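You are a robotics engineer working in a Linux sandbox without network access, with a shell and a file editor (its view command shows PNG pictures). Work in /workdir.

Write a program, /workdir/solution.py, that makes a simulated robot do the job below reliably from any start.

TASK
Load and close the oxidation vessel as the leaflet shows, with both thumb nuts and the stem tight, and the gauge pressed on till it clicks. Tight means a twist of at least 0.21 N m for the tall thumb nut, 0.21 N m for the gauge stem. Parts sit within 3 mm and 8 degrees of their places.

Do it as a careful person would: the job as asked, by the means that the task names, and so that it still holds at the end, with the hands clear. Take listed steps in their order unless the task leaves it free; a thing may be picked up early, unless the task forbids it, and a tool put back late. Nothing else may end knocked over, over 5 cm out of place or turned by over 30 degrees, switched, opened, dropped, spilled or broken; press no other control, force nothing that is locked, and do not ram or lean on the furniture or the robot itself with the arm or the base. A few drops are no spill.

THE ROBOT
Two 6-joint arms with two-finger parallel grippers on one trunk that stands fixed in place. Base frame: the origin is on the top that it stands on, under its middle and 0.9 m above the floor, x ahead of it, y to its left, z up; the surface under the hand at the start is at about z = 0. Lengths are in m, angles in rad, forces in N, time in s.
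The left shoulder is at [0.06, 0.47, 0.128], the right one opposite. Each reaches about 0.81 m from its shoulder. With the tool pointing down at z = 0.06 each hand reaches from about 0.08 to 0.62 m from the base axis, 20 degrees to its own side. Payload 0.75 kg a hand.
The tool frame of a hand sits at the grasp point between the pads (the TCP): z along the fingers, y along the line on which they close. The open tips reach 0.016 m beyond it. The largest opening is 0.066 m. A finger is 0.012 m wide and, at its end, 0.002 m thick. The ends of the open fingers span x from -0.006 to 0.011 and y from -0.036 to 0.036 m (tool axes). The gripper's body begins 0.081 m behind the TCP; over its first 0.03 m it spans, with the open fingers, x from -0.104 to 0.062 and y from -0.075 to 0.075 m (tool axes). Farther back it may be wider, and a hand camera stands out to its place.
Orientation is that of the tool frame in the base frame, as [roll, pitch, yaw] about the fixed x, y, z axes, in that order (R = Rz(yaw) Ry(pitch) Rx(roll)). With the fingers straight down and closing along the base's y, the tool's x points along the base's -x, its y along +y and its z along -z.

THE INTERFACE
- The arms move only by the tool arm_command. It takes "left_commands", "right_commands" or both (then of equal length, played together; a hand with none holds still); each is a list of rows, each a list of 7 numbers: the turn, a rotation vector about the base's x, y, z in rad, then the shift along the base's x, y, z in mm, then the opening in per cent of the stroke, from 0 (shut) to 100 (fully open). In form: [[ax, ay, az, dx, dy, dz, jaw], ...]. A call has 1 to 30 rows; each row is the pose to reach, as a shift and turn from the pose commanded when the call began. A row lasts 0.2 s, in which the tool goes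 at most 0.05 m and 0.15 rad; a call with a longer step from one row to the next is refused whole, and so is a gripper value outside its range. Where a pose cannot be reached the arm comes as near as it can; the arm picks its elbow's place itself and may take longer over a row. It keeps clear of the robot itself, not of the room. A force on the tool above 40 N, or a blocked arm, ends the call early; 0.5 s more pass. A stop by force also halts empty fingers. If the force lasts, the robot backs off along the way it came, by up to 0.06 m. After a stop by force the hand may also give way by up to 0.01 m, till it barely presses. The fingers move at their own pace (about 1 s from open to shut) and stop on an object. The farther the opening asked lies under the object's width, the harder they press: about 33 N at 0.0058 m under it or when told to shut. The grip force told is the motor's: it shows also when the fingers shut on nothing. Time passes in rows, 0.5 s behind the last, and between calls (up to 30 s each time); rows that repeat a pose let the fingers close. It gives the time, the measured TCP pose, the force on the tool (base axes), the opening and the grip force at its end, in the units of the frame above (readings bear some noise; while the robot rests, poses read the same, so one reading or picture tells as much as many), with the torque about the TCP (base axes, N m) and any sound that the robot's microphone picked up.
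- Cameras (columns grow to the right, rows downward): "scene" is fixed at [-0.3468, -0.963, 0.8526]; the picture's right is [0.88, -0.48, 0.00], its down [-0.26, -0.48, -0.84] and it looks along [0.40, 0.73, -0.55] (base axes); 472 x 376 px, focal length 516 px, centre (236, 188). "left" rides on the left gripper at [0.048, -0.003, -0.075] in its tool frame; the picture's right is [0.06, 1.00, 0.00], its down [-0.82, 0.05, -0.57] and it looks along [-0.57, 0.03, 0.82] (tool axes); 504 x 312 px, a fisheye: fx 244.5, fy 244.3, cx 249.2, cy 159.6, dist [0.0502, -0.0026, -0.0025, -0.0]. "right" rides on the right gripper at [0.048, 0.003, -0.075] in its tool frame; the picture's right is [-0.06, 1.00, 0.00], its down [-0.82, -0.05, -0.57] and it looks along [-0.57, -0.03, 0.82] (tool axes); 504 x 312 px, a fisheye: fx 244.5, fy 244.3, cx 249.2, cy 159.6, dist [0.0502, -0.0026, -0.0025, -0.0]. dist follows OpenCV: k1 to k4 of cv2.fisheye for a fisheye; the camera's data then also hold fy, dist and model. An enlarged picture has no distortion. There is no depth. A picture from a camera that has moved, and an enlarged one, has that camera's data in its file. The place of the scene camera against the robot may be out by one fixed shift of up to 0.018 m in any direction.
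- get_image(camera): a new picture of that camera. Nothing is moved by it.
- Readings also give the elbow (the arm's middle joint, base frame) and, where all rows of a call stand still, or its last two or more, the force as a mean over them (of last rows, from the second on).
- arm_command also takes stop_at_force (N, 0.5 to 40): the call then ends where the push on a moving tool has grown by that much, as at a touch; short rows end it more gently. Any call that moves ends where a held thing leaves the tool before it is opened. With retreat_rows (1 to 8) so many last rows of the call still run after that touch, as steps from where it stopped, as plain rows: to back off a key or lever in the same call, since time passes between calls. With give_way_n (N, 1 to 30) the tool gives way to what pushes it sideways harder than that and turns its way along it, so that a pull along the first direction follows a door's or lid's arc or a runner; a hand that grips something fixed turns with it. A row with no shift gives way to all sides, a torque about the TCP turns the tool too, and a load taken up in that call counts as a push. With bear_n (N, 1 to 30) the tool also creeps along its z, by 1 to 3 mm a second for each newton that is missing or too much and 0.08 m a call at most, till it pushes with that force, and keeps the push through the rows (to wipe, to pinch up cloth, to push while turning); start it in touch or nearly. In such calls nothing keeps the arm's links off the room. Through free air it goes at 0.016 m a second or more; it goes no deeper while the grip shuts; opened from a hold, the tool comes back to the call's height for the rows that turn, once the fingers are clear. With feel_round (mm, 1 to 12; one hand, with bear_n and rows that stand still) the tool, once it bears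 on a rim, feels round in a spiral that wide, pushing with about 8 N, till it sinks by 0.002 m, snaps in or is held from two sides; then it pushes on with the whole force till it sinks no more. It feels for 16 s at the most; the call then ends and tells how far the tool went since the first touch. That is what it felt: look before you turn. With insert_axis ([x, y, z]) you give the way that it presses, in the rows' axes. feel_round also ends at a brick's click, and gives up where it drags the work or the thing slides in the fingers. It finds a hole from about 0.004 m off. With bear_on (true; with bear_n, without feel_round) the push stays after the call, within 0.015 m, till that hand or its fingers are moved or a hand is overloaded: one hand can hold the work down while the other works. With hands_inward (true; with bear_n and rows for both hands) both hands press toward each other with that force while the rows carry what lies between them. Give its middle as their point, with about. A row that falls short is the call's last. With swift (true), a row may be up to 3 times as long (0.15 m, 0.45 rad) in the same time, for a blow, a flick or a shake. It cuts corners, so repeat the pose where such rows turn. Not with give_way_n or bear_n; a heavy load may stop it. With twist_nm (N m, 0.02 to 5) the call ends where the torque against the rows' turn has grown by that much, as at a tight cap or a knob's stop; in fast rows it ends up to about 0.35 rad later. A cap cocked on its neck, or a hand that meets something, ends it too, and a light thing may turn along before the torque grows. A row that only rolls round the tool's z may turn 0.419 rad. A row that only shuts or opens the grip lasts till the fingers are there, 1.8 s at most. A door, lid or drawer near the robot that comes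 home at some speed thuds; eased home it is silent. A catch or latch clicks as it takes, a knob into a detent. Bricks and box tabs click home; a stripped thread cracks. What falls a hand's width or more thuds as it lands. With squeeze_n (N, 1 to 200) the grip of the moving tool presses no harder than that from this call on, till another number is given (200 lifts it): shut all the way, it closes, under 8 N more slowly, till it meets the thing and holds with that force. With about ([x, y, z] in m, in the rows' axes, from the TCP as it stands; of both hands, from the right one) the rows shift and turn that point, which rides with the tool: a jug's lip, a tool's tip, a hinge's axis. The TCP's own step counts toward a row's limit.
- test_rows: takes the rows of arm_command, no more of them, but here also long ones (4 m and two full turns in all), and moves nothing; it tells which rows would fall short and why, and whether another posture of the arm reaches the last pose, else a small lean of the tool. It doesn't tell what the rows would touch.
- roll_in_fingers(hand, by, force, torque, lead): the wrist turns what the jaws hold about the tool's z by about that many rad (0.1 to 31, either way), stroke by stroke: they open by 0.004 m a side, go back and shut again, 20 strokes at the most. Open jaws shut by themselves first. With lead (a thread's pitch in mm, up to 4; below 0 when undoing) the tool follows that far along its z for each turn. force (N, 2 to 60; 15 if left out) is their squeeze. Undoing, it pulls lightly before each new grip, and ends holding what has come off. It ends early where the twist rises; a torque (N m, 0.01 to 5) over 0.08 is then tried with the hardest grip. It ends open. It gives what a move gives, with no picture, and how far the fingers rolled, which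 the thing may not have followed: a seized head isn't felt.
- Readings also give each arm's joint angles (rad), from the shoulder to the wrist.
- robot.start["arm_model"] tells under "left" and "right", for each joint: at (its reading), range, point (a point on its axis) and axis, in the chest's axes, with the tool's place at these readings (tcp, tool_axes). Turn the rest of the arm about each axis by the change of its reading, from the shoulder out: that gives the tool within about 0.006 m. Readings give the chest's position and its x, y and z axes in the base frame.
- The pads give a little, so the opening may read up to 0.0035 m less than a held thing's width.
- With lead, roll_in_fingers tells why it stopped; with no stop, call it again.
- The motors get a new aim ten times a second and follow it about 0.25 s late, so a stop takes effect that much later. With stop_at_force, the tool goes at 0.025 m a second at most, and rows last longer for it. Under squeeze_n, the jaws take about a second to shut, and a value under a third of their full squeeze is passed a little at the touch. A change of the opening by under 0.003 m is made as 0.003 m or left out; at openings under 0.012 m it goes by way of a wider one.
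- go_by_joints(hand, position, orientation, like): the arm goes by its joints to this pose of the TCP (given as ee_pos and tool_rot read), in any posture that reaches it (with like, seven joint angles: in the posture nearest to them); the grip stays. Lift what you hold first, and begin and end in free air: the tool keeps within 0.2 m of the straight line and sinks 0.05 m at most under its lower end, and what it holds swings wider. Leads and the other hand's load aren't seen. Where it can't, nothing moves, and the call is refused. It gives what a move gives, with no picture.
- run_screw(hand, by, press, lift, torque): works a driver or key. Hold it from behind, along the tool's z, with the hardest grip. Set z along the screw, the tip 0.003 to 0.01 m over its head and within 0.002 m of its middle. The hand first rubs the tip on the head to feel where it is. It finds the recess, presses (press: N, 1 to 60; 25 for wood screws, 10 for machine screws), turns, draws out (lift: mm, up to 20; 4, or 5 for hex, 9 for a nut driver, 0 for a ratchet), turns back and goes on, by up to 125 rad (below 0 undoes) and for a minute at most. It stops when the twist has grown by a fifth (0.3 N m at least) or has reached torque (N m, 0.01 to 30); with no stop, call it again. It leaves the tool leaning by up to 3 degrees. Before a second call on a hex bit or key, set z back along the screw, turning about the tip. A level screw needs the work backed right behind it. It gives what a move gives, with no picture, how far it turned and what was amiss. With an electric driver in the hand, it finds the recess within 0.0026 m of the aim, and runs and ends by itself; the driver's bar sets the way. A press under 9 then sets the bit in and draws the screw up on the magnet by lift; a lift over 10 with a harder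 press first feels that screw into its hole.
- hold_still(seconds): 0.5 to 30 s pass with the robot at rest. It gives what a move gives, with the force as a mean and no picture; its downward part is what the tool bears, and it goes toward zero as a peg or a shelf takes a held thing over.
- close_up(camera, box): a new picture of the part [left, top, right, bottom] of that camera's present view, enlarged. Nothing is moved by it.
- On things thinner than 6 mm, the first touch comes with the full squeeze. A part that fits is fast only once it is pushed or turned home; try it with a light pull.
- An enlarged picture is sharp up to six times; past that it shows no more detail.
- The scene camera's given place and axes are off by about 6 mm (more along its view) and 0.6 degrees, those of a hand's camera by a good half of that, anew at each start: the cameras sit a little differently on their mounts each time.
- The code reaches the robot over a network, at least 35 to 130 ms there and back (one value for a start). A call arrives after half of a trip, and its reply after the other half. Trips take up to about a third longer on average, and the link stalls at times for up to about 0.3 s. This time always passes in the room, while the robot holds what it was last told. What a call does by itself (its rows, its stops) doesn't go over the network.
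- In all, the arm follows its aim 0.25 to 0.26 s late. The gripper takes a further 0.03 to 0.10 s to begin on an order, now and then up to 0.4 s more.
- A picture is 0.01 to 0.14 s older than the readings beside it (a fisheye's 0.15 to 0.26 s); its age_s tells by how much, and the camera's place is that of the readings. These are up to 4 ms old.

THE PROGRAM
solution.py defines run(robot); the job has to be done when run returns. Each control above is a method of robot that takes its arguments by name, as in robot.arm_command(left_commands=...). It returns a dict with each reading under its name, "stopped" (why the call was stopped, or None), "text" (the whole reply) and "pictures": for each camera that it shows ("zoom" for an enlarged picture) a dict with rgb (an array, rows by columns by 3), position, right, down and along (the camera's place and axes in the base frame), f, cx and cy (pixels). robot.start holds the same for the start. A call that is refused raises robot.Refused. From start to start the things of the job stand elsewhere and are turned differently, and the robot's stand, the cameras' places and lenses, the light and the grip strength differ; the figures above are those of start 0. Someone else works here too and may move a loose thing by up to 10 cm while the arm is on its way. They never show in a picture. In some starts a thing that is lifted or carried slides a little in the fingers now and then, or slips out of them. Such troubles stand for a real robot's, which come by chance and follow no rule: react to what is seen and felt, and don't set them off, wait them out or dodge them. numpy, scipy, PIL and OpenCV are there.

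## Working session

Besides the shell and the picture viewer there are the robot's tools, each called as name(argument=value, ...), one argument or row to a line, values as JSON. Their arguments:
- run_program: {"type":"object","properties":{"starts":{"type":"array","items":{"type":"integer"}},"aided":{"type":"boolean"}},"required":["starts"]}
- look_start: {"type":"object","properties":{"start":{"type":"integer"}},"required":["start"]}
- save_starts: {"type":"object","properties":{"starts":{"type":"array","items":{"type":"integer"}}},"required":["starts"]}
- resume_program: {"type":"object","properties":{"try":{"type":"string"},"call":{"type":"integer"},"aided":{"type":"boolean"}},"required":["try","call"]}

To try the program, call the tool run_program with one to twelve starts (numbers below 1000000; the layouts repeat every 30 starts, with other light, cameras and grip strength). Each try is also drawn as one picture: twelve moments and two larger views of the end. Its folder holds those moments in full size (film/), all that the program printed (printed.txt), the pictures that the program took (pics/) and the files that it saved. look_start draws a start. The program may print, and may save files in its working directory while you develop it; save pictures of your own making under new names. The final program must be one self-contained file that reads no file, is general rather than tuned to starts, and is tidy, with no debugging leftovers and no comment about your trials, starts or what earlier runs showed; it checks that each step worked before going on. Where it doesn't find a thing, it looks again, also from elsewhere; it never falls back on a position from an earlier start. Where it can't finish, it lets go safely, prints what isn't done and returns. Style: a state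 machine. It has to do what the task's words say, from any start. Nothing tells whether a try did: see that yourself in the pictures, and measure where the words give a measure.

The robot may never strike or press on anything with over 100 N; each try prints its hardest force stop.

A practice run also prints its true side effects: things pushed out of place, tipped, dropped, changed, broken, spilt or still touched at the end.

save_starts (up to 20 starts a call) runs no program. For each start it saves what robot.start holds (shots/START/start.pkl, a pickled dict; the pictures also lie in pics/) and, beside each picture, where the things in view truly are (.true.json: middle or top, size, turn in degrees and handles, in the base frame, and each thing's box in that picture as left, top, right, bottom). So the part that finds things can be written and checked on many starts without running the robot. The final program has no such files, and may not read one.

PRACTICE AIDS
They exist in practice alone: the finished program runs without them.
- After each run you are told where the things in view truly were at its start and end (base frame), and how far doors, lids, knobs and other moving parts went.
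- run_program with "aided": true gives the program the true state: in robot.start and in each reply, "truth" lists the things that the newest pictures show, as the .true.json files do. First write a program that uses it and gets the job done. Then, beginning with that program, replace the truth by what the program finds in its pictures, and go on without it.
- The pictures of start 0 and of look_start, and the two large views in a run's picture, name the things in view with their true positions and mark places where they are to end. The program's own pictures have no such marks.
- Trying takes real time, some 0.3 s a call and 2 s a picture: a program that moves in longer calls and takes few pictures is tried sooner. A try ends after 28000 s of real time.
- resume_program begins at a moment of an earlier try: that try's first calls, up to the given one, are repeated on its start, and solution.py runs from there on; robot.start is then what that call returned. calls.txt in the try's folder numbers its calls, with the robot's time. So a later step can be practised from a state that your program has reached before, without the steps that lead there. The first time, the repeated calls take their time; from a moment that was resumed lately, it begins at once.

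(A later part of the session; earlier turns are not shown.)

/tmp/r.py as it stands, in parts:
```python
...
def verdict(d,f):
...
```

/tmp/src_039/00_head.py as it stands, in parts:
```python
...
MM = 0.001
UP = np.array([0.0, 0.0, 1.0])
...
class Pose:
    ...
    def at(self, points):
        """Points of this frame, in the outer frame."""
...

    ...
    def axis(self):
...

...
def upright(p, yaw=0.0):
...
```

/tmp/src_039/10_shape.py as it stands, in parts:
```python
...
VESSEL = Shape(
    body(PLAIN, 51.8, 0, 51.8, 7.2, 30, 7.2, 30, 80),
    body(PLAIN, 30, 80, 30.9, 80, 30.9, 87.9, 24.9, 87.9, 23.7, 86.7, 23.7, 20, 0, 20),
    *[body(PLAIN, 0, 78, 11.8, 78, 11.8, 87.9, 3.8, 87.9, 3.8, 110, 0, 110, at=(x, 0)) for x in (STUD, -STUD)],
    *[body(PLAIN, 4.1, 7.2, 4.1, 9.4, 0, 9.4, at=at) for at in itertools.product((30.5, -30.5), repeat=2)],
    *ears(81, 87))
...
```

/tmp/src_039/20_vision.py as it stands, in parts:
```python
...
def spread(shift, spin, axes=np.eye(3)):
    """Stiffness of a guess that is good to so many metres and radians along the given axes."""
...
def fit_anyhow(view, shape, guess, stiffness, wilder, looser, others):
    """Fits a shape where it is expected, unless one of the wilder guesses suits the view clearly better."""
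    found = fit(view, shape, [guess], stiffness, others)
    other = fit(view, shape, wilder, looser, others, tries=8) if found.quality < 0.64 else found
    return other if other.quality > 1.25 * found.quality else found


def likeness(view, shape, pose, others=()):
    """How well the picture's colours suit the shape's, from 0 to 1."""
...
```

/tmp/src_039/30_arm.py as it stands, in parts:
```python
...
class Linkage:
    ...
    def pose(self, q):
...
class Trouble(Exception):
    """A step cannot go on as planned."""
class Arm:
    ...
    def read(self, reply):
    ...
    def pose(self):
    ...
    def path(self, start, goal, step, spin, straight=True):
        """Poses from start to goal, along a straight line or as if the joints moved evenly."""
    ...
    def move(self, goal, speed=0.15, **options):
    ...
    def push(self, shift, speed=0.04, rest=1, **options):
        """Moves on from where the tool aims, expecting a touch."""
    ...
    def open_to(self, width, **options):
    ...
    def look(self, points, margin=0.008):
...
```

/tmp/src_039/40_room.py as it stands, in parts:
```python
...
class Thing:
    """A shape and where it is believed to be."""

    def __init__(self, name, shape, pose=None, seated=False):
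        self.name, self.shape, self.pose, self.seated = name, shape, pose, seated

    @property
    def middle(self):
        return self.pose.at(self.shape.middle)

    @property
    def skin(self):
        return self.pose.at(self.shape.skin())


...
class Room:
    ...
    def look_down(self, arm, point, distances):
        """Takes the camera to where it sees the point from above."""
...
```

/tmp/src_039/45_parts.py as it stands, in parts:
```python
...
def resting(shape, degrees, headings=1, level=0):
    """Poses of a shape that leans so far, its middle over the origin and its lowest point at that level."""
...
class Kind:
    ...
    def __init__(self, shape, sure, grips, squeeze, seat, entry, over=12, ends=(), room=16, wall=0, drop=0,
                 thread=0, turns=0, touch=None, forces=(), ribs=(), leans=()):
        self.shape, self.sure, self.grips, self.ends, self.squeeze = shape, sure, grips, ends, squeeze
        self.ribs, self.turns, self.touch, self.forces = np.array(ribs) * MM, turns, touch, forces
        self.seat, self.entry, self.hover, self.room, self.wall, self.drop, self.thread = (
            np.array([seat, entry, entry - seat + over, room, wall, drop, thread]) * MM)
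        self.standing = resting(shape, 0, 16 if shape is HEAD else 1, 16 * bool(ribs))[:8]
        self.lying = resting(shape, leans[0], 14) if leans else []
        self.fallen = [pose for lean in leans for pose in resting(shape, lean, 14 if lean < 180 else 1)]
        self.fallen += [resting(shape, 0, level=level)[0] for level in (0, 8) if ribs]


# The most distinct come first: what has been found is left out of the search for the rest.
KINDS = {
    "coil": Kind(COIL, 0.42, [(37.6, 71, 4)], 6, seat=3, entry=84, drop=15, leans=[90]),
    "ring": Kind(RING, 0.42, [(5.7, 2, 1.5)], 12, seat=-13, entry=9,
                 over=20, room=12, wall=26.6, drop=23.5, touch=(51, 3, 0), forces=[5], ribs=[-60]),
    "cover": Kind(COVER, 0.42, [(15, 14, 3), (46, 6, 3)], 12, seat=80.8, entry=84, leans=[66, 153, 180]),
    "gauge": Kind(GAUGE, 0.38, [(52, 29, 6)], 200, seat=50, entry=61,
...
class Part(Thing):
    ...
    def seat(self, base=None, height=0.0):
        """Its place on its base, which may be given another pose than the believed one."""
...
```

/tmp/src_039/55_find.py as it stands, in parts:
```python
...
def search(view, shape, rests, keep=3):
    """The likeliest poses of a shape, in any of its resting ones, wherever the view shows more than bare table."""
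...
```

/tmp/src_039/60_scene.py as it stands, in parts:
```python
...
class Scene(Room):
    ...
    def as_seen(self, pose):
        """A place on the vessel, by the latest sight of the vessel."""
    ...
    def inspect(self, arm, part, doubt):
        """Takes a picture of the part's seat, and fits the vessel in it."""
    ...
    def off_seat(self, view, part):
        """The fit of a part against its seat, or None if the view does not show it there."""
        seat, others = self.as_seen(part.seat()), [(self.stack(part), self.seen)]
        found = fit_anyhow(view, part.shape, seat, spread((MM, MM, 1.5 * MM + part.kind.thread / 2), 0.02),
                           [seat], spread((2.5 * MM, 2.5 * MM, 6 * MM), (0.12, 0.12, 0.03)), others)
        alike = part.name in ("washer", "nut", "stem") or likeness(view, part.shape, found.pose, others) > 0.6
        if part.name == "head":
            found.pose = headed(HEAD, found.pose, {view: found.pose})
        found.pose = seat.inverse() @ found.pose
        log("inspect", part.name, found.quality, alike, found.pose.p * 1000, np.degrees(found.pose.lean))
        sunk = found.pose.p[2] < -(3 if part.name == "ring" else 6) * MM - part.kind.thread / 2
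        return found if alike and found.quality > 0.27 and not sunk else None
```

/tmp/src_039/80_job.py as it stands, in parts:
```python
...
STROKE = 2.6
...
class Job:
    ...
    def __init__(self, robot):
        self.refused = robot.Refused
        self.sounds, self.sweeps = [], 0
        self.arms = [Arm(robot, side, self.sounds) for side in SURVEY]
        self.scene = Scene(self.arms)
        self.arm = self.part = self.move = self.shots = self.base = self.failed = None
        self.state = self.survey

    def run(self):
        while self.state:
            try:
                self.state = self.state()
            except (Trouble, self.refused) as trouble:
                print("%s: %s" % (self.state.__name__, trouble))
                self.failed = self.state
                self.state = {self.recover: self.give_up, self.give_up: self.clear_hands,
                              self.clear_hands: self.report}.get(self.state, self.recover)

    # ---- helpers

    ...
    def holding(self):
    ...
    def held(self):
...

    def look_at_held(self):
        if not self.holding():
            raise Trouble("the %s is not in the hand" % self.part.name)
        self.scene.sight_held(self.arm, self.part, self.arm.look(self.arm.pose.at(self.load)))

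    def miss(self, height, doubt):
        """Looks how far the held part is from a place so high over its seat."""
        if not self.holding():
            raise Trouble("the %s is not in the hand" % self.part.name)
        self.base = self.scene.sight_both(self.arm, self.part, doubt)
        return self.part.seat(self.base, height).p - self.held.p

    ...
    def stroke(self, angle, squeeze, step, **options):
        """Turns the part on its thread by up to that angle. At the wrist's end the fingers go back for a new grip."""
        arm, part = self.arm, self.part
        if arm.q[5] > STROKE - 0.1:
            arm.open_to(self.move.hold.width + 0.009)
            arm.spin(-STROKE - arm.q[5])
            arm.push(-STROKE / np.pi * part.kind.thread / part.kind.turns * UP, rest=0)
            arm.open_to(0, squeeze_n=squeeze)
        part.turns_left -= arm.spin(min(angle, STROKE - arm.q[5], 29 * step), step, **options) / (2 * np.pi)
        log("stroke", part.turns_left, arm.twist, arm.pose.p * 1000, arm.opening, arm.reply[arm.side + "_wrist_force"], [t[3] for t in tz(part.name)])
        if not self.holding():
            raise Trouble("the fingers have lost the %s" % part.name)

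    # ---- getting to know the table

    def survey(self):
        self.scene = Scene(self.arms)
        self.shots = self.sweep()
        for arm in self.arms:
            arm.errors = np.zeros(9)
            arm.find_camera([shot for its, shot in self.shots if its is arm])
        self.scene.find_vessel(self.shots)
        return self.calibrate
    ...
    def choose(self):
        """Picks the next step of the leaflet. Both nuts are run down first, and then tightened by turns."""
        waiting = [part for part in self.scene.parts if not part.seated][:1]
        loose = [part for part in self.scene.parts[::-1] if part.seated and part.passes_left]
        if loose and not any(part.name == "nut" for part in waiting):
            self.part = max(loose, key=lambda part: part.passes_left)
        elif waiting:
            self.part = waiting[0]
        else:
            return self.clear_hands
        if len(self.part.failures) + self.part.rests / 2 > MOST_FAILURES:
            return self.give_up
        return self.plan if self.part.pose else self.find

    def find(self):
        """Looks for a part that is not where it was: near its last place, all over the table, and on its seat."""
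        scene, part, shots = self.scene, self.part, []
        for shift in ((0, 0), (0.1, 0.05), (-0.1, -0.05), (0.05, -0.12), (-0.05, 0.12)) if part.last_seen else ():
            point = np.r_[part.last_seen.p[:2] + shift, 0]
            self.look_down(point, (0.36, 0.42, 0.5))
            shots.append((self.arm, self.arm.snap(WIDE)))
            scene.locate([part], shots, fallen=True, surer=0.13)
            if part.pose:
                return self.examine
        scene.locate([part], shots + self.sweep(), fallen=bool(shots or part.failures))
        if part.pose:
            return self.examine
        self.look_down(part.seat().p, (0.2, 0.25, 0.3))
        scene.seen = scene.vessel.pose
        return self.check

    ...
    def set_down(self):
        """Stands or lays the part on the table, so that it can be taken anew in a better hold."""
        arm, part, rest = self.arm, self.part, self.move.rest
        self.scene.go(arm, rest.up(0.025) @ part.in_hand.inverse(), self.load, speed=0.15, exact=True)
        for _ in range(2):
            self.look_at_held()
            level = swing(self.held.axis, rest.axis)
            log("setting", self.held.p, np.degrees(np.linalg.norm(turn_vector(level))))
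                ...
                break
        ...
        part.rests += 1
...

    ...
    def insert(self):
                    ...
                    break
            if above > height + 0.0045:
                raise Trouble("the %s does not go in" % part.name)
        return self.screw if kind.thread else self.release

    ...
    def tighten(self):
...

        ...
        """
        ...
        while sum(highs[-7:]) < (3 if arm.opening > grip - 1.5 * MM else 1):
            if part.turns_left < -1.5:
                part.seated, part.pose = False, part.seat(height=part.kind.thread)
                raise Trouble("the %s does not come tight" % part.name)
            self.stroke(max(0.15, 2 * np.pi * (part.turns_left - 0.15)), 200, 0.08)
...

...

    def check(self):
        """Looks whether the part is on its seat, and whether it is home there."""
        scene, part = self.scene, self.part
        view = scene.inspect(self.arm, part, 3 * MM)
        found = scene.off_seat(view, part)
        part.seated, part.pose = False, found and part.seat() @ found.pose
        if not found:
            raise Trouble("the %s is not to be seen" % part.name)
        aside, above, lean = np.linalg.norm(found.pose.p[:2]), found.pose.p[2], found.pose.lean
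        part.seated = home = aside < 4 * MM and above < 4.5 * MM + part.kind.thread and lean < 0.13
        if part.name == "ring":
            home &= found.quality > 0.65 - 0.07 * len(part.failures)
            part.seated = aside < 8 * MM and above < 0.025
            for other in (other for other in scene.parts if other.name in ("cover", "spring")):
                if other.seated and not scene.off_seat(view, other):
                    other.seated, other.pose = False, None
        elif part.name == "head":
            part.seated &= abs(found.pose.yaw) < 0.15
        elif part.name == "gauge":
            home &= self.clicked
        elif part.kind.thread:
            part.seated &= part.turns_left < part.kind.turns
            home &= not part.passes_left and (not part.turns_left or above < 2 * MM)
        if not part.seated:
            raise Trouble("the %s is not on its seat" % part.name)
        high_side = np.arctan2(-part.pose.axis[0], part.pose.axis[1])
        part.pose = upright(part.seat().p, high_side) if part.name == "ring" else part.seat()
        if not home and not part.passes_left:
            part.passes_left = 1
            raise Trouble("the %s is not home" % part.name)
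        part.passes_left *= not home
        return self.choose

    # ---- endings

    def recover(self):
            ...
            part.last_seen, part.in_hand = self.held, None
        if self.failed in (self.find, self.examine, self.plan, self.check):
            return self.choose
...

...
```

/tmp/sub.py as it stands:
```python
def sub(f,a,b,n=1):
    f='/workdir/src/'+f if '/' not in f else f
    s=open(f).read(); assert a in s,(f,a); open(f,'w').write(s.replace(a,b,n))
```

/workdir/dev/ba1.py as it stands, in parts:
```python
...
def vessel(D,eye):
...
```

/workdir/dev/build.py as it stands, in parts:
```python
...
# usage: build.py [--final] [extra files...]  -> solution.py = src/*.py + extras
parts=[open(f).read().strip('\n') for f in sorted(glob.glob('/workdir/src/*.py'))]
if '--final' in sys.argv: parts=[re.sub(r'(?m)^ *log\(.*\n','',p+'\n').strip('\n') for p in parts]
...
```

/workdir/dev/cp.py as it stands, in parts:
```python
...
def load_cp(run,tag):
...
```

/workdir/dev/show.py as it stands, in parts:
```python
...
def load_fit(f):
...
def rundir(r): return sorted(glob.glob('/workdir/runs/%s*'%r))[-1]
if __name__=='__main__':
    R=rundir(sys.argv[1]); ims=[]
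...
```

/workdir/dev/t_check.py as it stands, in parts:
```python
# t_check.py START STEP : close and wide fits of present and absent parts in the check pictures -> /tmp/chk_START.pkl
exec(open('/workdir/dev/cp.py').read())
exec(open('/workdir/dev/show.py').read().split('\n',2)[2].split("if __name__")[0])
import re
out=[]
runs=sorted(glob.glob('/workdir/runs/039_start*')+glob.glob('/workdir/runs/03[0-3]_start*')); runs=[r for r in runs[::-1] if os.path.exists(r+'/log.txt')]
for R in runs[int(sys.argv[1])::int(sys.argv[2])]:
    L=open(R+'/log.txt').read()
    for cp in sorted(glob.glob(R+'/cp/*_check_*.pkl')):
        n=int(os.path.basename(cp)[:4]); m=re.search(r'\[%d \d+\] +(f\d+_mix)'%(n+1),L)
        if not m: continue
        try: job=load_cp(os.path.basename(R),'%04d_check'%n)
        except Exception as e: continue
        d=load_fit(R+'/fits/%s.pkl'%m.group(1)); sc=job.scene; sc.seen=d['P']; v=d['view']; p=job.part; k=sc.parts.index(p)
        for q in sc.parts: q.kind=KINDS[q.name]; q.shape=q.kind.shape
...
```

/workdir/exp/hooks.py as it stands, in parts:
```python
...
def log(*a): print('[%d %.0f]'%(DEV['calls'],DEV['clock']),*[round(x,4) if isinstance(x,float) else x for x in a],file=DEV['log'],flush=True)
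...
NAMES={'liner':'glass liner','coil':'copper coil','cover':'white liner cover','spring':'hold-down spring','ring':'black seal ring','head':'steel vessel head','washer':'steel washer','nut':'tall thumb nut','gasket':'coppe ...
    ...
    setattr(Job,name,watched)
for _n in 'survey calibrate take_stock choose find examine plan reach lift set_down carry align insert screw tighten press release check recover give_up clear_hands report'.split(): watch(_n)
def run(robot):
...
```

```bash
cd /workdir; grep -n "kind.ribs" src/*.py | cut -c1-150; python3 - <<'E'
exec(open('/tmp/sub.py').read())
sub('20_vision.py','''    return other if other.quality > 1.25 * found.quality else found''','''    better = other.quality > 1.25 * found.quality and other.quality * other.count > found.quality * found.count
    return other if better else found''')
sub('45_parts.py','''        self.ribs, self.turns, self.touch, self.forces = np.array(ribs) * MM, turns, touch, forces
''','''        self.ribs, self.flat, self.turns, self.touch, self.forces = np.array(ribs) * MM, bool(ribs), turns, touch, forces
''')
sub('45_parts.py','''16 * bool(ribs))[:8]''','''16 * self.flat)[:8]''')
sub('45_parts.py','''for level in (0, 8) if ribs]
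''','''for level in (0, 8) if ribs]
        self.hooked = resting(shape, 29, 10) if ribs else []
''')
import re,glob
for f in glob.glob('/workdir/src/*.py'):
    s=open(f).read(); t=re.sub(r'len\(((?:self\.|part\.)?kind)\.ribs\)',r'\1.flat',s)
    if t!=s: open(f,'w').write(t)
sub('60_scene.py','''                           [seat], spread((2.5 * MM, 2.5 * MM, 6 * MM), (0.12, 0.12, 0.03)), others)
        alike = part.name in ("washer", "nut", "stem") or likeness(view, part.shape, found.pose, others) > 0.6
''','''                           [seat] + [seat @ pose for pose in part.kind.hooked],
                           spread((2.5 * MM, 2.5 * MM, 6 * MM), (0.12, 0.12, 0.03)), others)
        if part.name in ("head", "washer", "stem"):
            there = found.quality > 0.37
        else:
            there = found.quality > 0.27 and (part.name in ("coil", "nut")
                                              or likeness(view, part.shape, found.pose, others) > 0.6)
''')
sub('60_scene.py','found.quality, alike,','found.quality, there,')
sub('60_scene.py','''return found if alike and found.quality > 0.27 and not sunk else None''','''return found if there and not sunk else None''')
E
cat > dev/t_check3.py <<'E'
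# t_check3.py START STEP : verdicts of off_seat on present and absent parts in the check pictures; prints the wrong ones
exec(open('/workdir/dev/cp.py').read())
exec(open('/workdir/dev/show.py').read().split('\n',2)[2].split("if __name__")[0])
import re
runs=[r for r in sorted(glob.glob('/workdir/runs/0'+(sys.argv[3] if len(sys.argv)>3 else '3[0-39]')+'_start*'))[::-1] if os.path.exists(r+'/log.txt') and '031_start52' not in r]
N=collections.Counter()
for R in runs[int(sys.argv[1])::int(sys.argv[2])]:
    L=open(R+'/log.txt').read()
    for cp in sorted(glob.glob(R+'/cp/*_check_*.pkl')):
        n=int(os.path.basename(cp)[:4]); m=re.search(r'\[%d \d+\] +(f\d+_(mix|VESSEL))'%(n+1),L)
        if not m: continue
        try: job=load_cp(os.path.basename(R),'%04d_check'%n)
        except Exception as e: continue
        d=load_fit(R+'/fits/%s.pkl'%m.group(1)); sc=job.scene; sc.seen=d['P']; v=d['view']; p=job.part; k=sc.parts.index(p)
        for q in sc.parts: q.kind=KINDS[q.name]; q.shape=q.kind.shape
        def test(q):
            f=sc.off_seat(v,q)
            mid=q.seat().at(q.shape.middle); T=d['truth'].get(NAMES[q.name],[])
            t=min(T,key=lambda t:np.linalg.norm(mid-t['centre'])) if T else None
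            off=t and (np.array(t['centre'])-mid)*1000; tilt=t and (min(t['tilt'],180-t['tilt']) if q.kind.flat or q.name in('coil','spring') else t['tilt'])
            c='abs' if not t or np.hypot(*off[:2])>30 or off[2]<-25 else 'sea' if np.hypot(*off[:2])<12 and tilt<6 and abs(off[2])<7 else 'off'
            if not t and q is p: c='?'
            got='abs' if not f else 'sea' if np.hypot(*f.pose.p[:2])<4*MM and f.pose.p[2]<4.5*MM+q.kind.thread and f.pose.lean<.13 and (q.name!='ring' or f.quality>.65) else 'off'
            N[c,got]+=1
            if c!=got and c!='?' or c=='off': print(os.path.basename(R),m.group(1),q.name,q is p,c,got,t and (off.round().astype(int).tolist(),tilt),f and ('%.2f'%f.quality,f.count,(f.pose.p*1000).round(1).tolist(),round(np.degrees(f.pose.lean))),flush=True)
        test(p)
        p.seated,p.pose=True,p.seat()
        if p.name=='ring' and sc.parts[3].seated: test(sc.parts[3])
        for j in {0:[1,2],1:[2],2:[3,4],3:[4],4:[5],6:[8],7:[9],10:[11],11:[12]}.get(k,[]):
            if j<len(sc.parts) and not sc.parts[j].seated: test(sc.parts[j])
print(N)
E
export OMP_NUM_THREADS=1 OPENBLAS_NUM_THREADS=1; (timeout 570 python3 dev/t_check3.py 0 2 > /tmp/c0.txt 2>&1 &  timeout 570 python3 dev/t_check3.py 1 2 > /tmp/c1.txt 2>&1; wait); cat /tmp/c0.txt /tmp/c1.txt | sort -k3,3 -s
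```

```text
src/55_find.py:47:             for rib in part.kind.ribs for yaw in np.arange(0, 2 * np.pi, 0.04)]
src/60_scene.py:74:                if len(kind.ribs) and (pose.p[2] > RIB_LEVEL or not fallen):
src/60_scene.py:128:        loose = spread((doubt + 2 * MM, doubt + 2 * MM, 5 * MM), 0.15 if rests or len(kind.ribs) else 2 * lean)
src/70_plan.py:88:        found, grip = Move(), self.kind.grips[-1 if len(self.kind.ribs) and not self.part.on_rib(pose) else 0]
src/70_plan.py:169:        if move.score <= 0.3 * (self.part.rests == 0 and not len(self.kind.ribs)):
src/80_job.py:225:        flat = len(part.kind.ribs) and not part.seated and not part.on_rib(part.pose)
src/80_job.py:244:        if len(part.kind.ribs) and arm.opening > hold.width + 2.5 * MM:
Counter({('sea', 'sea'): 277, ('abs', 'abs'): 202, ('off', 'off'): 12, ('abs', 'off'): 7, ('off', 'abs'): 3, ('sea', 'off'): 1})
Counter({('sea', 'sea'): 323, ('abs', 'abs'): 232, ('off', 'off'): 16, ('sea', 'off'): 4, ('off', 'abs'): 4, ('abs', 'off'): 3, ('sea', 'abs'): 1})
039_start71 f070_mix coil True sea off ([4, 2, 1], 0) ('0.47', 330, [0.3, -4.6, -0.3], 2)
039_start63 f064_mix coil True sea abs ([-2, 1, 1], 0) None
039_start71 f329_mix gasket True off off ([4, 2, 6], 32) ('0.73', 184, [0.0, 0.3, 4.9], 1)
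039_start71 f335_mix gasket True off off ([4, 2, 6], 32) ('0.83', 153, [0.3, -1.0, 4.0], 32)
039_start71 f338_mix gasket True off off ([4, 2, 6], 32) ('0.84', 194, [0.1, -0.0, 3.7], 33)
039_start59 f382_mix gasket True off off ([0, -1, 6], 30) ('0.74', 209, [1.5, -1.0, 4.8], 29)
033_start50 f283_mix gasket True off abs ([-10, 10, 6], 26) None
033_start50 f286_mix gasket True off abs ([-10, 10, 6], 26) None
033_start50 f289_mix gasket True off abs ([-10, 10, 6], 26) None
033_start50 f292_mix gasket True off abs ([-10, 10, 6], 26) None
033_start45 f237_mix gasket True off off ([-11, -2, 7], 35) ('0.69', 248, [1.2, 8.0, 6.0], 36)
033_start54 f238_mix gasket True off off ([-2, 5, 3], 38) ('0.72', 187, [2.7, 3.6, 4.6], 37)
033_start54 f241_mix gasket True off off ([-2, 5, 3], 38) ('0.72', 204, [2.4, 3.4, 4.9], 39)
033_start54 f244_mix gasket True off off ([-2, 5, 3], 38) ('0.71', 203, [2.4, 3.4, 5.0], 39)
031_start35 f195_mix nut True sea off ([2, 0, 6], 0) ('0.39', 332, [0.2, 0.8, 12.0], 1)
039_start80 f119_mix ring True off off ([2, 2, 14], 20) ('0.73', 469, [-0.3, 0.3, 12.9], 20)
039_start71 f142_mix ring True off off ([3, 4, 16], 21) ('0.70', 467, [0.0, 0.3, 14.0], 21)
039_start67 f124_mix ring True off off ([-1, 1, 8], 15) ('0.52', 323, [-0.6, 0.2, 2.0], 12)
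033_start56 f133_mix ring True off off ([2, -2, 14], 15) ('0.46', 289, [0.2, 1.4, 4.6], 12)
033_start50 f117_mix ring True off off ([3, 3, 15], 28) ('0.47', 685, [-1.2, -1.4, 15.5], 28)
033_start50 f120_mix ring True off off ([3, 3, 15], 28) ('0.39', 719, [-0.2, -3.0, 22.5], 26)
033_start50 f123_mix ring True off off ([3, 3, 15], 28) ('0.46', 758, [-1.2, -1.4, 15.4], 29)
033_start50 f131_mix ring True sea off ([1, 0, 1], 0) ('0.44', 499, [-0.7, 0.8, -1.3], 0)
033_start42 f090_mix ring True sea off ([0, 1, 1], 0) ('0.62', 469, [0.3, 0.4, -0.8], 1)
033_start42 f098_mix ring True sea off ([0, 1, 1], 0) ('0.59', 547, [0.3, -0.1, 1.5], 1)
033_start38 f134_mix ring True off off ([-3, -3, 17], 19) ('0.75', 475, [0.6, 0.5, 15.8], 19)
031_start44 f096_mix ring True off off ([10, -4, 15], 19) ('0.83', 451, [0.1, -0.0, 13.9], 20)
031_start39 f090_mix ring True off off ([2, -1, 15], 17) ('0.74', 417, [-0.2, 0.5, 12.0], 17)
031_start34 f106_mix ring True off off ([-2, -2, 15], 15) ('0.77', 434, [-0.5, 0.5, 13.3], 15)
039_start84 f134_mix ring True off off ([-1, 4, 15], 28) ('0.79', 460, [0.6, 0.7, 13.8], 28)
039_start84 f146_mix ring True off off ([1, 2, 11], 21) ('0.70', 387, [0.1, -1.1, 10.1], 21)
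039_start75 f114_mix ring True off off ([-4, -2, 15], 18) ('0.46', 397, [-0.8, -0.4, 12.5], 24)
039_start68 f139_mix ring True off off ([-5, -1, 15], 19) ('0.47', 297, [0.1, 1.5, 4.6], 16)
039_start66 f122_mix ring True off off ([3, 2, 13], 17) ('0.72', 419, [-0.3, 0.9, 11.0], 15)
039_start60 f132_mix ring True off off ([-1, -3, 16], 21) ('0.80', 493, [0.5, -0.2, 14.6], 21)
039_start58 f114_mix ring True off off ([8, 1, 16], 16) ('0.65', 583, [-0.2, 1.6, 13.8], 23)
033_start51 f220_mix ring True off off ([8, -3, 15], 19) ('0.78', 445, [0.1, -0.1, 13.8], 19)
031_start35 f091_mix spring False off abs ([19, 23, 28], 10) None
033_start50 f151_mix washer False abs off ([-118, 65, -84], 0) ('0.50', 74, [-0.1, -1.2, 2.5], 29)
033_start45 f081_mix washer False abs off ([-66, 68, -84], 0) ('0.46', 58, [-1.4, -0.2, 0.6], 28)
033_start42 f120_mix washer False abs off ([-138, 101, -84], 0) ('0.50', 73, [-1.2, 0.2, 2.6], 29)
039_start75 f199_mix washer True off abs ([-3, -2, 6], 39) None
033_start54 f082_VESSEL washer False abs off ([-202, 76, -84], 0) ('0.62', 57, [-0.2, -2.5, -0.7], 28)
033_start54 f082_VESSEL washer False abs off ([-218, 153, -84], 0) ('0.47', 72, [1.7, -0.3, 1.0], 29)
033_start51 f308_mix washer True off abs ([-5, -18, -12], 1) None
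033_start51 f327_mix washer True off off ([6, -3, -4], 28) ('0.73', 84, [0.3, -0.0, -1.9], 26)
033_start51 f332_mix washer True abs off ([-4, 106, -12], 1) ('0.39', 213, [-1.0, -1.0, 12.0], 28)
033_start46 f110_mix washer False abs off ([-178, -7, -84], 0) ('0.56', 55, [-0.4, 1.7, -0.3], 28)
033_start46 f110_mix washer False abs off ([-176, 117, -84], 0) ('0.48', 62, [-0.4, 2.8, 1.4], 28)
033_start41 f061_VESSEL washer False abs off ([-202, 39, -84], 0) ('0.60', 55, [-0.8, -1.9, -0.7], 29)
033_start41 f061_VESSEL washer False abs off ([-202, 163, -84], 0) ('0.50', 75, [1.3, -0.1, 1.9], 29)
```

```bash
cd /workdir; python3 - <<'E'
exec(open('/tmp/sub.py').read())
sub('60_scene.py','there = found.quality > 0.37\n','there = found.quality > 0.37 + 0.4 * found.pose.lean\n')
J='80_job.py'
sub(J,'''self.base = self.failed = None''','''self.base = self.before = None''')
sub(J,'''            try:
                self.state = self.state()
            except (Trouble, self.refused) as trouble:
                print("%s: %s" % (self.state.__name__, trouble))
                self.failed = self.state
                self.state = {self.recover: self.give_up, self.give_up: self.clear_hands,
                              self.clear_hands: self.report}.get(self.state, self.recover)
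''','''            try:
                following = self.state()
            except (Trouble, self.refused) as trouble:
                print("%s: %s" % (self.state.__name__, trouble))
                following = {self.recover: self.give_up, self.give_up: self.clear_hands,
                             self.clear_hands: self.report}.get(self.state, self.recover)
            self.before, self.state = self.state, following
''')
sub(J,'''        if self.failed in (self.find, self.examine, self.plan, self.check):''','''        if self.before in (self.find, self.examine, self.plan, self.check, self.revisit):''')
sub(J,'''    @property
    def clicked(self):''','''    def need_hold(self):
        if not self.holding():
            raise Trouble("the %s is not in the hand" % self.part.name)

    @property
    def clicked(self):''')
sub(J,'''    def look_at_held(self):
        if not self.holding():
            raise Trouble("the %s is not in the hand" % self.part.name)
''','''    def look_at_held(self):
        self.need_hold()
''')
sub(J,'''over its seat."""
        if not self.holding():
            raise Trouble("the %s is not in the hand" % self.part.name)
''','''over its seat."""
        self.need_hold()
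''')
sub(J,'''        if not self.holding():
            raise Trouble("the fingers have missed the %s" % part.name)
''','''        self.need_hold()
''')
sub(J,'''            arm.push(-STROKE / np.pi * part.kind.thread / part.kind.turns * UP, rest=0)
            arm.open_to(0, squeeze_n=squeeze)
''','''            height = part.kind.thread * (part.turns_left - 0.8) / part.kind.turns
            level = (self.scene.as_seen(part.seat(height=height)) @ self.move.hold).p[2]
            arm.push((level - arm.pose.p[2]) * UP, rest=0)
            arm.open_to(0, squeeze_n=squeeze)
            self.need_hold()
''')
sub(J,'''        if not self.holding():
            raise Trouble("the fingers have lost the %s" % part.name)
''','''        self.need_hold()
''')
sub(J,'''key=lambda part: part.passes_left)''','''key=lambda part: (part.turns_left > 0.8, part.passes_left))''')
sub(J,'''        if part.pose:
            return self.examine
        self.look_down(part.seat().p, (0.2, 0.25, 0.3))
        scene.seen = scene.vessel.pose
        return self.check
''','''        return self.examine if part.pose else self.revisit
''')
sub(J,'''            for _ in range(2):
                arm.push(-(above''','''            for _ in range(1 if kind.flat else 2):
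                arm.push(-(above''')
sub(J,'''            if above > height + 0.0045:
''','''            if above > height + (4.5 if not kind.flat else 3 if self.held.lean < 0.1 else 2) * MM:
''')
sub(J,'''            if part.turns_left < -1.5:
                part.seated, part.pose = False, part.seat(height=part.kind.thread)
''','''            if part.turns_left < -3:
                part.seated, part.pose, part.turns_left = False, part.seat(height=part.kind.thread), 0
''')
old=open('/workdir/src/'+J).read()
a=old.index('    def check(self):'); b=old.index('    # ---- endings')
new='''    def check(self):
        """Looks whether the part is on its seat, and whether it is home there. A doubt gets a second look."""
        scene, part = self.scene, self.part
        view = scene.inspect(self.arm, part, 3 * MM)
        found = scene.off_seat(view, part)
        part.seated, home = self.verdict(found) if found else (False, False)
        part.pose = found and part.seat() @ found.pose
        if not part.seated:
            if self.before != self.revisit:
                return self.revisit
            raise Trouble("the %s is not on its seat" % part.name)
        if part.name == "ring":
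            part.pose = upright(part.seat().p, np.arctan2(-part.pose.axis[0], part.pose.axis[1]))
            for other in (other for other in scene.parts[::-1] if other.name in ("spring", "cover") and other.seated):
                if scene.off_seat(view, other):
                    break
                other.seated, other.pose = False, None
        else:
            part.pose = part.seat()
        if not home and not part.passes_left:
            part.passes_left = 1
            raise Trouble("the %s is not home" % part.name)
        part.passes_left *= not home
        return self.choose

    def revisit(self):
        """Brings a camera straight over the part's seat."""
        self.look_down(self.part.seat().p, (0.2, 0.25, 0.3))
        self.scene.seen = self.scene.vessel.pose
        return self.check

'''
open('/workdir/src/'+J,'w').write(old[:a]+new+old[b:])
sub(J,'''    # ---- getting to know the table
''','''    def verdict(self, found):
        """Whether the part is on its seat and whether it is home there, by its fit against the seat."""
        part, aside, above = self.part, np.linalg.norm(found.pose.p[:2]), found.pose.p[2]
        seated = aside < 4 * MM and above < 4 * MM + part.kind.thread and found.pose.lean < 0.13
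        if part.name == "ring":
            return aside < 8 * MM and above < 0.025, seated and found.quality > 0.65 - 0.07 * len(part.failures)
        if part.name == "head":
            return seated and abs(found.pose.yaw) < 0.15, True
        if part.kind.thread:
            return (seated and part.turns_left < part.kind.turns,
                    not part.passes_left and (not part.turns_left or above < 2 * MM))
        return seated, part.name != "gauge" or self.clicked

    # ---- getting to know the table
''')
E
grep -n "failed" src/*.py exp/*.py dev/mock.py | cut -c1-140; sed -i 's/release check recover/release check revisit recover/' exp/hooks.py; cat dev/mock.py | head -80; sed -n 1,129p src/40_room.py
```

```text
src/70_plan.py:34:        failed = sum(its is arm and np.linalg.norm(pose.p - tool.p) < 0.06 and np.linalg.norm(pose.R - tool.R) < 0.6
src/70_plan.py:36:        return min(gap / 0.012, 1.0) * free * min(q[2] / 0.7, 1.0) * 0.5 ** failed if gap > 0 else gap
exp/e22.py:2:    job.failed=None
# whole state machine with ideal kinematics and stubbed vision: finds Python errors and planning dead ends
exec(open('/workdir/dev/sv.py').read())
import traceback
class Mock:
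    class Refused(Exception): pass
    def __init__(s,S): s.start=S; s.r={k:v for k,v in S.items()}; s.r.update(stopped=None,text=''); s.t=0; s.calls=0; s.pics=0
    def pose(s,side): return Pose(s.r[side+'_ee_pos'],rpy(s.r[side+'_tool_rot']))
    def arm_command(s,left_commands=None,right_commands=None,**o):
        side='left' if left_commands else 'right'; rows=np.array(left_commands or right_commands); assert 1<=len(rows)<=30,len(rows)
        prev=np.zeros(7); P=s.pose(side)
        for row in rows:
            d=turn_vector(turn(row[:3])@turn(prev[:3]).T); roll=np.linalg.norm(np.cross(d,P.axis))<.01 and not row[3:6].any()
            assert np.linalg.norm(row[3:6]-prev[3:6])<=50 and np.linalg.norm(d)<=(.419 if roll else .15),(row,prev); prev=row
        P=P.moved(rows[-1,3:6]*MM,rows[-1,:3]); s.t+=.65+.2*len(rows); s.calls+=1
        s.r=dict(s.r,stopped=None,heard='snap' if 'bear_n' in o else None); s.r[side+'_moment']=[0,0,.35 if s.job.part.turns_left<.05 else .06]; s.r[side+'_ee_pos']=P.p; s.r[side+'_tool_rot']=Rotation.from_matrix(P.R).as_euler('xyz')
        s.r[side+'_grip_width']=rows[-1,6]*.00066 if rows[-1,6] else s.job.move.hold.width
        return s.r
    def roll_in_fingers(s,hand,**k): s.t+=20; s.r[hand+'_grip_width']=.04; return dict(s.r,stopped='the twist at the wrist rose to the torque asked for')
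    def close_up(s,camera,box):
        a=s.job.arms[camera=='right']; C=s.pose(camera)@a.told_mount; s.pics+=1; s.t+=.3
        return dict(pictures=dict(zoom=dict(rgb=np.zeros((504,504,3),np.uint8),position=C.p,right=C.R[:,0],down=C.R[:,1],along=C.R[:,2],f=600,cx=252,cy=252)))
def fit(view,shape,guesses,*a,**k): return Fit(guesses[0],.8,300)
def tz(n): return []
def likeness(*a): return 1
def headed(s,p,e): return p
def log(*a):
    if a[0]=='way': print('[way',job.state.__name__,job.part.name,a[1],']',end=' ')
PLAY=PLAY*0; Arm.order=lambda s,q:q
for k in (range(int(sys.argv[1]),30,int(sys.argv[2])) if len(sys.argv)==3 else map(int,sys.argv[2:])):
    sc=load_found(k); t0=time.time(); r=Mock(pickle.load(open(calfile(k),'rb'))[1]); job=r.job=Job(r)
    S=job.scene; S.leaflet=sc.leaflet; S.vessel.pose=upright(sc.vessel.pose.p,np.pi/2)
    for a,b in zip(S.parts+S.boards,sc.parts+sc.boards): a.pose=a.last_seen=b.pose; a.rib_heading=getattr(b,'rib_heading',None)
    S.parts[5].pose=upright(S.parts[5].pose.p,np.radians(sc.truth[NAMES['head']][0]['yaw']))
    S.locate=lambda parts,*a,**k:[setattr(p,'pose',p.last_seen) for p in parts]
    S.seen=S.vessel.pose; job.state=job.choose; print('==',k,end=' ')
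    try: job.run()
    except Exception: traceback.print_exc(limit=-3,file=sys.stdout)
    print('   sim %.0f s, %d moves, %d pics, cpu %.0f'%(r.t,r.calls,r.pics,time.time()-t0),flush=True)
# -------------------------------------------------------------------- room

TRUNK = Shape(body(PLAIN, 0, 0, 55, 0, 55, 100, 0, 100),
              *[body(PLAIN, 0, z, 32, z, 32, z + 60, 0, z + 60, at=(30 - 0.3 * z, 0)) for z in range(100, 600, 60)])
ARM_BASE = Shape(body(PLAIN, 0, 0, 102, 0, 102, 10, 95, 10, 95, 80, 80, 80, 80, 175, 0, 175))
BOARD_TOP = 0.008
RIB_LEVEL = 0.012
TALLEST_PART = 0.084
TALLEST = 0.275
SIGHT = 0.36


class Thing:
    """A shape and where it is believed to be."""

    def __init__(self, name, shape, pose=None, seated=False):
        self.name, self.shape, self.pose, self.seated = name, shape, pose, seated

    @property
    def middle(self):
        return self.pose.at(self.shape.middle)

    @property
    def skin(self):
        return self.pose.at(self.shape.skin())


class Board(Thing):
    """A flat board. Its shape is the pegs and ribs on it, each as place, radius, height and reach across."""

    def __init__(self, name, length, width, *posts):
        super().__init__(name, Shape(*[body(CLEAR, 0, 0, r, 0, r, z, 0, z, at=(x, y))
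                                       for x, r, z, reach in posts for y in range(-reach, reach + 1, 7)]))
        self.half = np.array([length, width, 0]) * MM / 2

    def outside(self, points):
        return (abs(self.pose.local(points)) - self.half)[:, :2].max(1)


class Room:
    """What the arms must keep clear of, and the search for poses and ways that do."""

    def __init__(self, arms):
        self.boards = [Board("rib board", 190, 76, (-60, 8, 15, 28), (10, 8, 15, 7), (60, 8, 15, 7)),
                       Board("peg board", 220, 60, (-90, 3.5, 21, 0), (-38, 3.5, 21, 0), (12, 8, 15, 7), (72, 12.5, 21, 0))]
        self.things = [Thing("trunk", TRUNK, Pose()), *self.boards]
        self.things += [Thing("arm base", ARM_BASE, Pose(arm.links.shoulder * [1, 1, 0])) for arm in arms]
        self.leaflet = None

    def beside_boards(self, points):
        return np.min([np.ones(len(points))] + [board.outside(points) for board in self.boards if board.pose], 0)

    def floor(self, points):
        """The height of the table or the board under each point."""
        return BOARD_TOP * (self.beside_boards(points) < 0.002)

    def distance(self, points, ignore=()):
        """How far each point is from all that stands on the table."""
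        if self.leaflet is None:
            return points[:, 2] - TALLEST
        ahead, aside, _ = self.leaflet.local(points).T
        gap = np.max([ahead - 0.008, abs(aside) - 0.225, points[:, 2] - TALLEST], 0)
        for thing in self.things:
            if thing.pose and thing not in ignore:
                near = np.linalg.norm(points - thing.middle, axis=1) < thing.shape.size + 0.08
                if near.any():
                    gap[near] = np.minimum(gap[near], thing.shape.distance(thing.pose.local(points[near])))
        return gap

    def clearance(self, arm, pose, opening, load=None, ignore=(), floor=None):
        """The narrowest gap round the arm. Its larger parts are given more room, its fingers may go low."""
        forearm = np.linspace(arm.links.elbow(arm.links.joints(pose)), pose.p - arm.links.hand * pose.axis, 8)
        fine = np.vstack(finger_points(opening, (15.5, 9, 2, -6, -16, -28, -42, -60)) + ([] if load is None else [load]))
        spare = np.r_[np.zeros(len(fine)), np.full(len(HAND_BODY), 0.006), np.full(len(forearm), 0.05)]
        points = np.vstack([pose.at(np.vstack([fine, HAND_BODY])), forearm])
        height = points[:, 2] - (self.floor(points) if floor is None else floor)
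        height[:len(fine)] = 3 * height[:len(fine)] + 0.006
        return (np.minimum(self.distance(points, ignore), height) - spare).min()

    def way(self, arm, start, goal, load=None, ignore=()):
        """The legs of a clear way from start to goal. Away from both it leads over any part, wherever that may be."""
        ends = [(end.p, self.clearance(arm, end, arm.opening, load, ignore) - 0.002) for end in (start, goal)]

        def clear(pose, margin):
            away = min(np.linalg.norm((pose.p - end)[:2]) for end, _ in ends) > 0.05
            return (self.clearance(arm, pose, arm.opening, load, ignore, TALLEST_PART if away else None)
                    > min(margin, *[gap + 10 * margin * np.linalg.norm(pose.p - end) for end, gap in ends]))

        ways = [[(start, goal, straight)] for straight in (True, False)]
        for height, pull in itertools.product(np.arange(0.08, 0.44, 0.035), (0, 0.04, 0.1)):
            a, b = (arm.nearest(end.moved(max(height - end.p[2], 0) * UP
                                          + pull * unit((arm.links.shoulder - end.p) * [1, 1, 0])))
                    for end in (start, goal))
            ways.append([(start, a, True), (a, b, False), (b, goal, True)])
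        for margin, legs in itertools.product((0.03, 0.015, 0.005, 0.0), ways):
            poses = [pose for a, b, straight in legs for pose in arm.path(a, b, 0.02, 0.25, straight)]
            if all(arm.reaches(pose, -0.07) for pose in poses) and all(clear(pose, margin) for pose in poses):
                log("way", margin, len(legs), legs[0][1].p[2]) if margin < 0.01 else None
                return [(a, b, straight) for a, b, straight in legs
                        if len(legs) == 1 or not straight or np.linalg.norm(b.p - a.p) > 1e-4]
        raise Trouble("there is no clear way for the %s arm" % arm.side)

    def go(self, arm, goal, load=None, ignore=(), speed=0.2, exact=False):
        last = arm.lead_in(goal) if exact else [goal]
        poses = [pose for a, b, straight in self.way(arm, arm.aimed, last[0], load, ignore)
                 for pose in arm.path(a, b, 0.2 * speed, 0.13, straight)]
        if not arm.follow(poses + last[1:], rest=1):
            raise Trouble("the %s arm was stopped: %s" % (arm.side, arm.reply["stopped"]))

    def outlooks(self, arm, point, distance):
        """Free poses from which the camera sees the point, each with the slant of that view."""
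        sight = np.array([-np.sin(SIGHT), 0, np.cos(SIGHT)])
        for yaw, tilt, roll in itertools.product(np.arange(12) * np.pi / 6, (-0.6, -0.3, 0, 0.2, 0.4, 0.6, 0.85),
                                                 (0, -0.35, 0.35)):
            R = hand_turn(yaw, tilt, roll)
            pose = Pose(point - R @ (arm.mount.p + distance * sight), R)
            if arm.reaches(pose, 0.08) and self.clearance(arm, pose, 0.066, floor=TALLEST_PART) > 0.02:
                yield pose, np.arccos(-(R @ sight)[2])

    def look_down(self, arm, point, distances):
        """Takes the camera to where it sees the point from above."""
        choices = [(slant + 0.1 * abs(arm.joints(pose) - arm.q).max() + 0.2 * k, pose)
                   for k, distance in enumerate(distances) for pose, slant in self.outlooks(arm, point, distance)]
        if not choices:
            raise Trouble("the %s camera cannot get over [%.2f, %.2f]" % (arm.side, *point[:2]))
        self.go(arm, min(choices, key=lambda choice: choice[0])[1])

    def park(self, arm):
        self.go(arm, Pose(arm.links.shoulder * [1, 1, 0] + [0.24, 0, 0.33], hand_turn(0, -0.2)))
```

```bash
cd /workdir; python3 - <<'E'
exec(open('/tmp/sub.py').read())
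J='80_job.py'
sub(J,'''        part.seated, home = self.verdict(found) if found else (False, False)
        part.pose = found and part.seat() @ found.pose
        if not part.seated:
            if self.before != self.revisit:
                return self.revisit
            raise''','''        seated, home = self.verdict(found) if found else (False, False)
        if not seated and self.before != self.revisit:
            return self.revisit
        part.seated, part.pose = seated, found and part.seat() @ found.pose
        if not seated:
            raise''')
sub(J,'(part.turns_left > 0.8, part.passes_left)','(part.passes_left, part.turns_left > 0.8)')
sub(J,'part.kind.thread * (part.turns_left - 0.8) /','part.kind.thread * max(part.turns_left - 0.8, 0) /')
sub('/workdir/dev/t_check3.py','4:[5],','4:[5],5:[6,7],')
sub('/workdir/dev/t_check3.py','<4.5*MM+','<4*MM+')
sub('/workdir/dev/t_check3.py'," or c=='off'","")
E
export OMP_NUM_THREADS=1 OPENBLAS_NUM_THREADS=1; (timeout 570 python3 dev/t_check3.py 0 1 "3[39]" > /tmp/c0.txt 2>&1 &  timeout 570 python3 dev/mock.py 0 5 > /tmp/c1.txt 2>&1; wait); sort -k3,3 -s /tmp/c0.txt; cat /tmp/c1.txt
```

```text
Counter({('sea', 'sea'): 405, ('abs', 'abs'): 359, ('off', 'off'): 25, ('off', 'abs'): 6, ('sea', 'off'): 4, ('abs', 'off'): 4, ('sea', 'abs'): 1})
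039_start71 f070_mix coil True sea off ([4, 2, 1], 0) ('0.47', 330, [0.3, -4.6, -0.3], 2)
039_start63 f064_mix coil True sea abs ([-2, 1, 1], 0) None
033_start50 f283_mix gasket True off abs ([-10, 10, 6], 26) None
033_start50 f286_mix gasket True off abs ([-10, 10, 6], 26) None
033_start50 f289_mix gasket True off abs ([-10, 10, 6], 26) None
033_start50 f292_mix gasket True off abs ([-10, 10, 6], 26) None
033_start50 f131_mix ring True sea off ([1, 0, 1], 0) ('0.44', 499, [-0.7, 0.8, -1.3], 0)
033_start42 f090_mix ring True sea off ([0, 1, 1], 0) ('0.62', 469, [0.3, 0.4, -0.8], 1)
033_start42 f098_mix ring True sea off ([0, 1, 1], 0) ('0.59', 547, [0.3, -0.1, 1.5], 1)
039_start75 f199_mix washer True off abs ([-3, -2, 6], 39) None
033_start54 f082_VESSEL washer False abs off ([-202, 76, -84], 0) ('0.62', 57, [-0.2, -2.5, -0.7], 28)
033_start51 f284_mix washer False abs off ([15, 167, -84], 0) ('0.67', 36, [1.6, -2.7, -3.4], 28)
033_start51 f308_mix washer True off abs ([-5, -18, -12], 1) None
033_start46 f110_mix washer False abs off ([-178, -7, -84], 0) ('0.56', 55, [-0.4, 1.7, -0.3], 28)
033_start41 f061_VESSEL washer False abs off ([-202, 39, -84], 0) ('0.60', 55, [-0.8, -1.9, -0.7], 29)
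== 0 The vessel is loaded and closed.
   sim 946 s, 423 moves, 165 pics, cpu 42
== 5 The vessel is loaded and closed.
   sim 880 s, 398 moves, 155 pics, cpu 33
== 10 [way set_down nut 0.005 ] The vessel is loaded and closed.
   sim 927 s, 412 moves, 164 pics, cpu 49
== 15 The vessel is loaded and closed.
   sim 921 s, 421 moves, 165 pics, cpu 46
== 20 The vessel is loaded and closed.
   sim 847 s, 384 moves, 150 pics, cpu 23
== 25 [way set_down stem 0.0 ] The vessel is loaded and closed.
   sim 912 s, 405 moves, 155 pics, cpu 29
```

```bash
cd /workdir; python3 - <<'E'
exec(open('/tmp/sub.py').read())
sub('60_scene.py','return found if there and not sunk else None','return found if there and found.count > 70 and not sunk else None')
E
rm -rf /tmp/src_040; cp -r src /tmp/src_040; python3 dev/build.py exp/hooks.py; wc -l solution.py
```

```text
2004 solution.py
```

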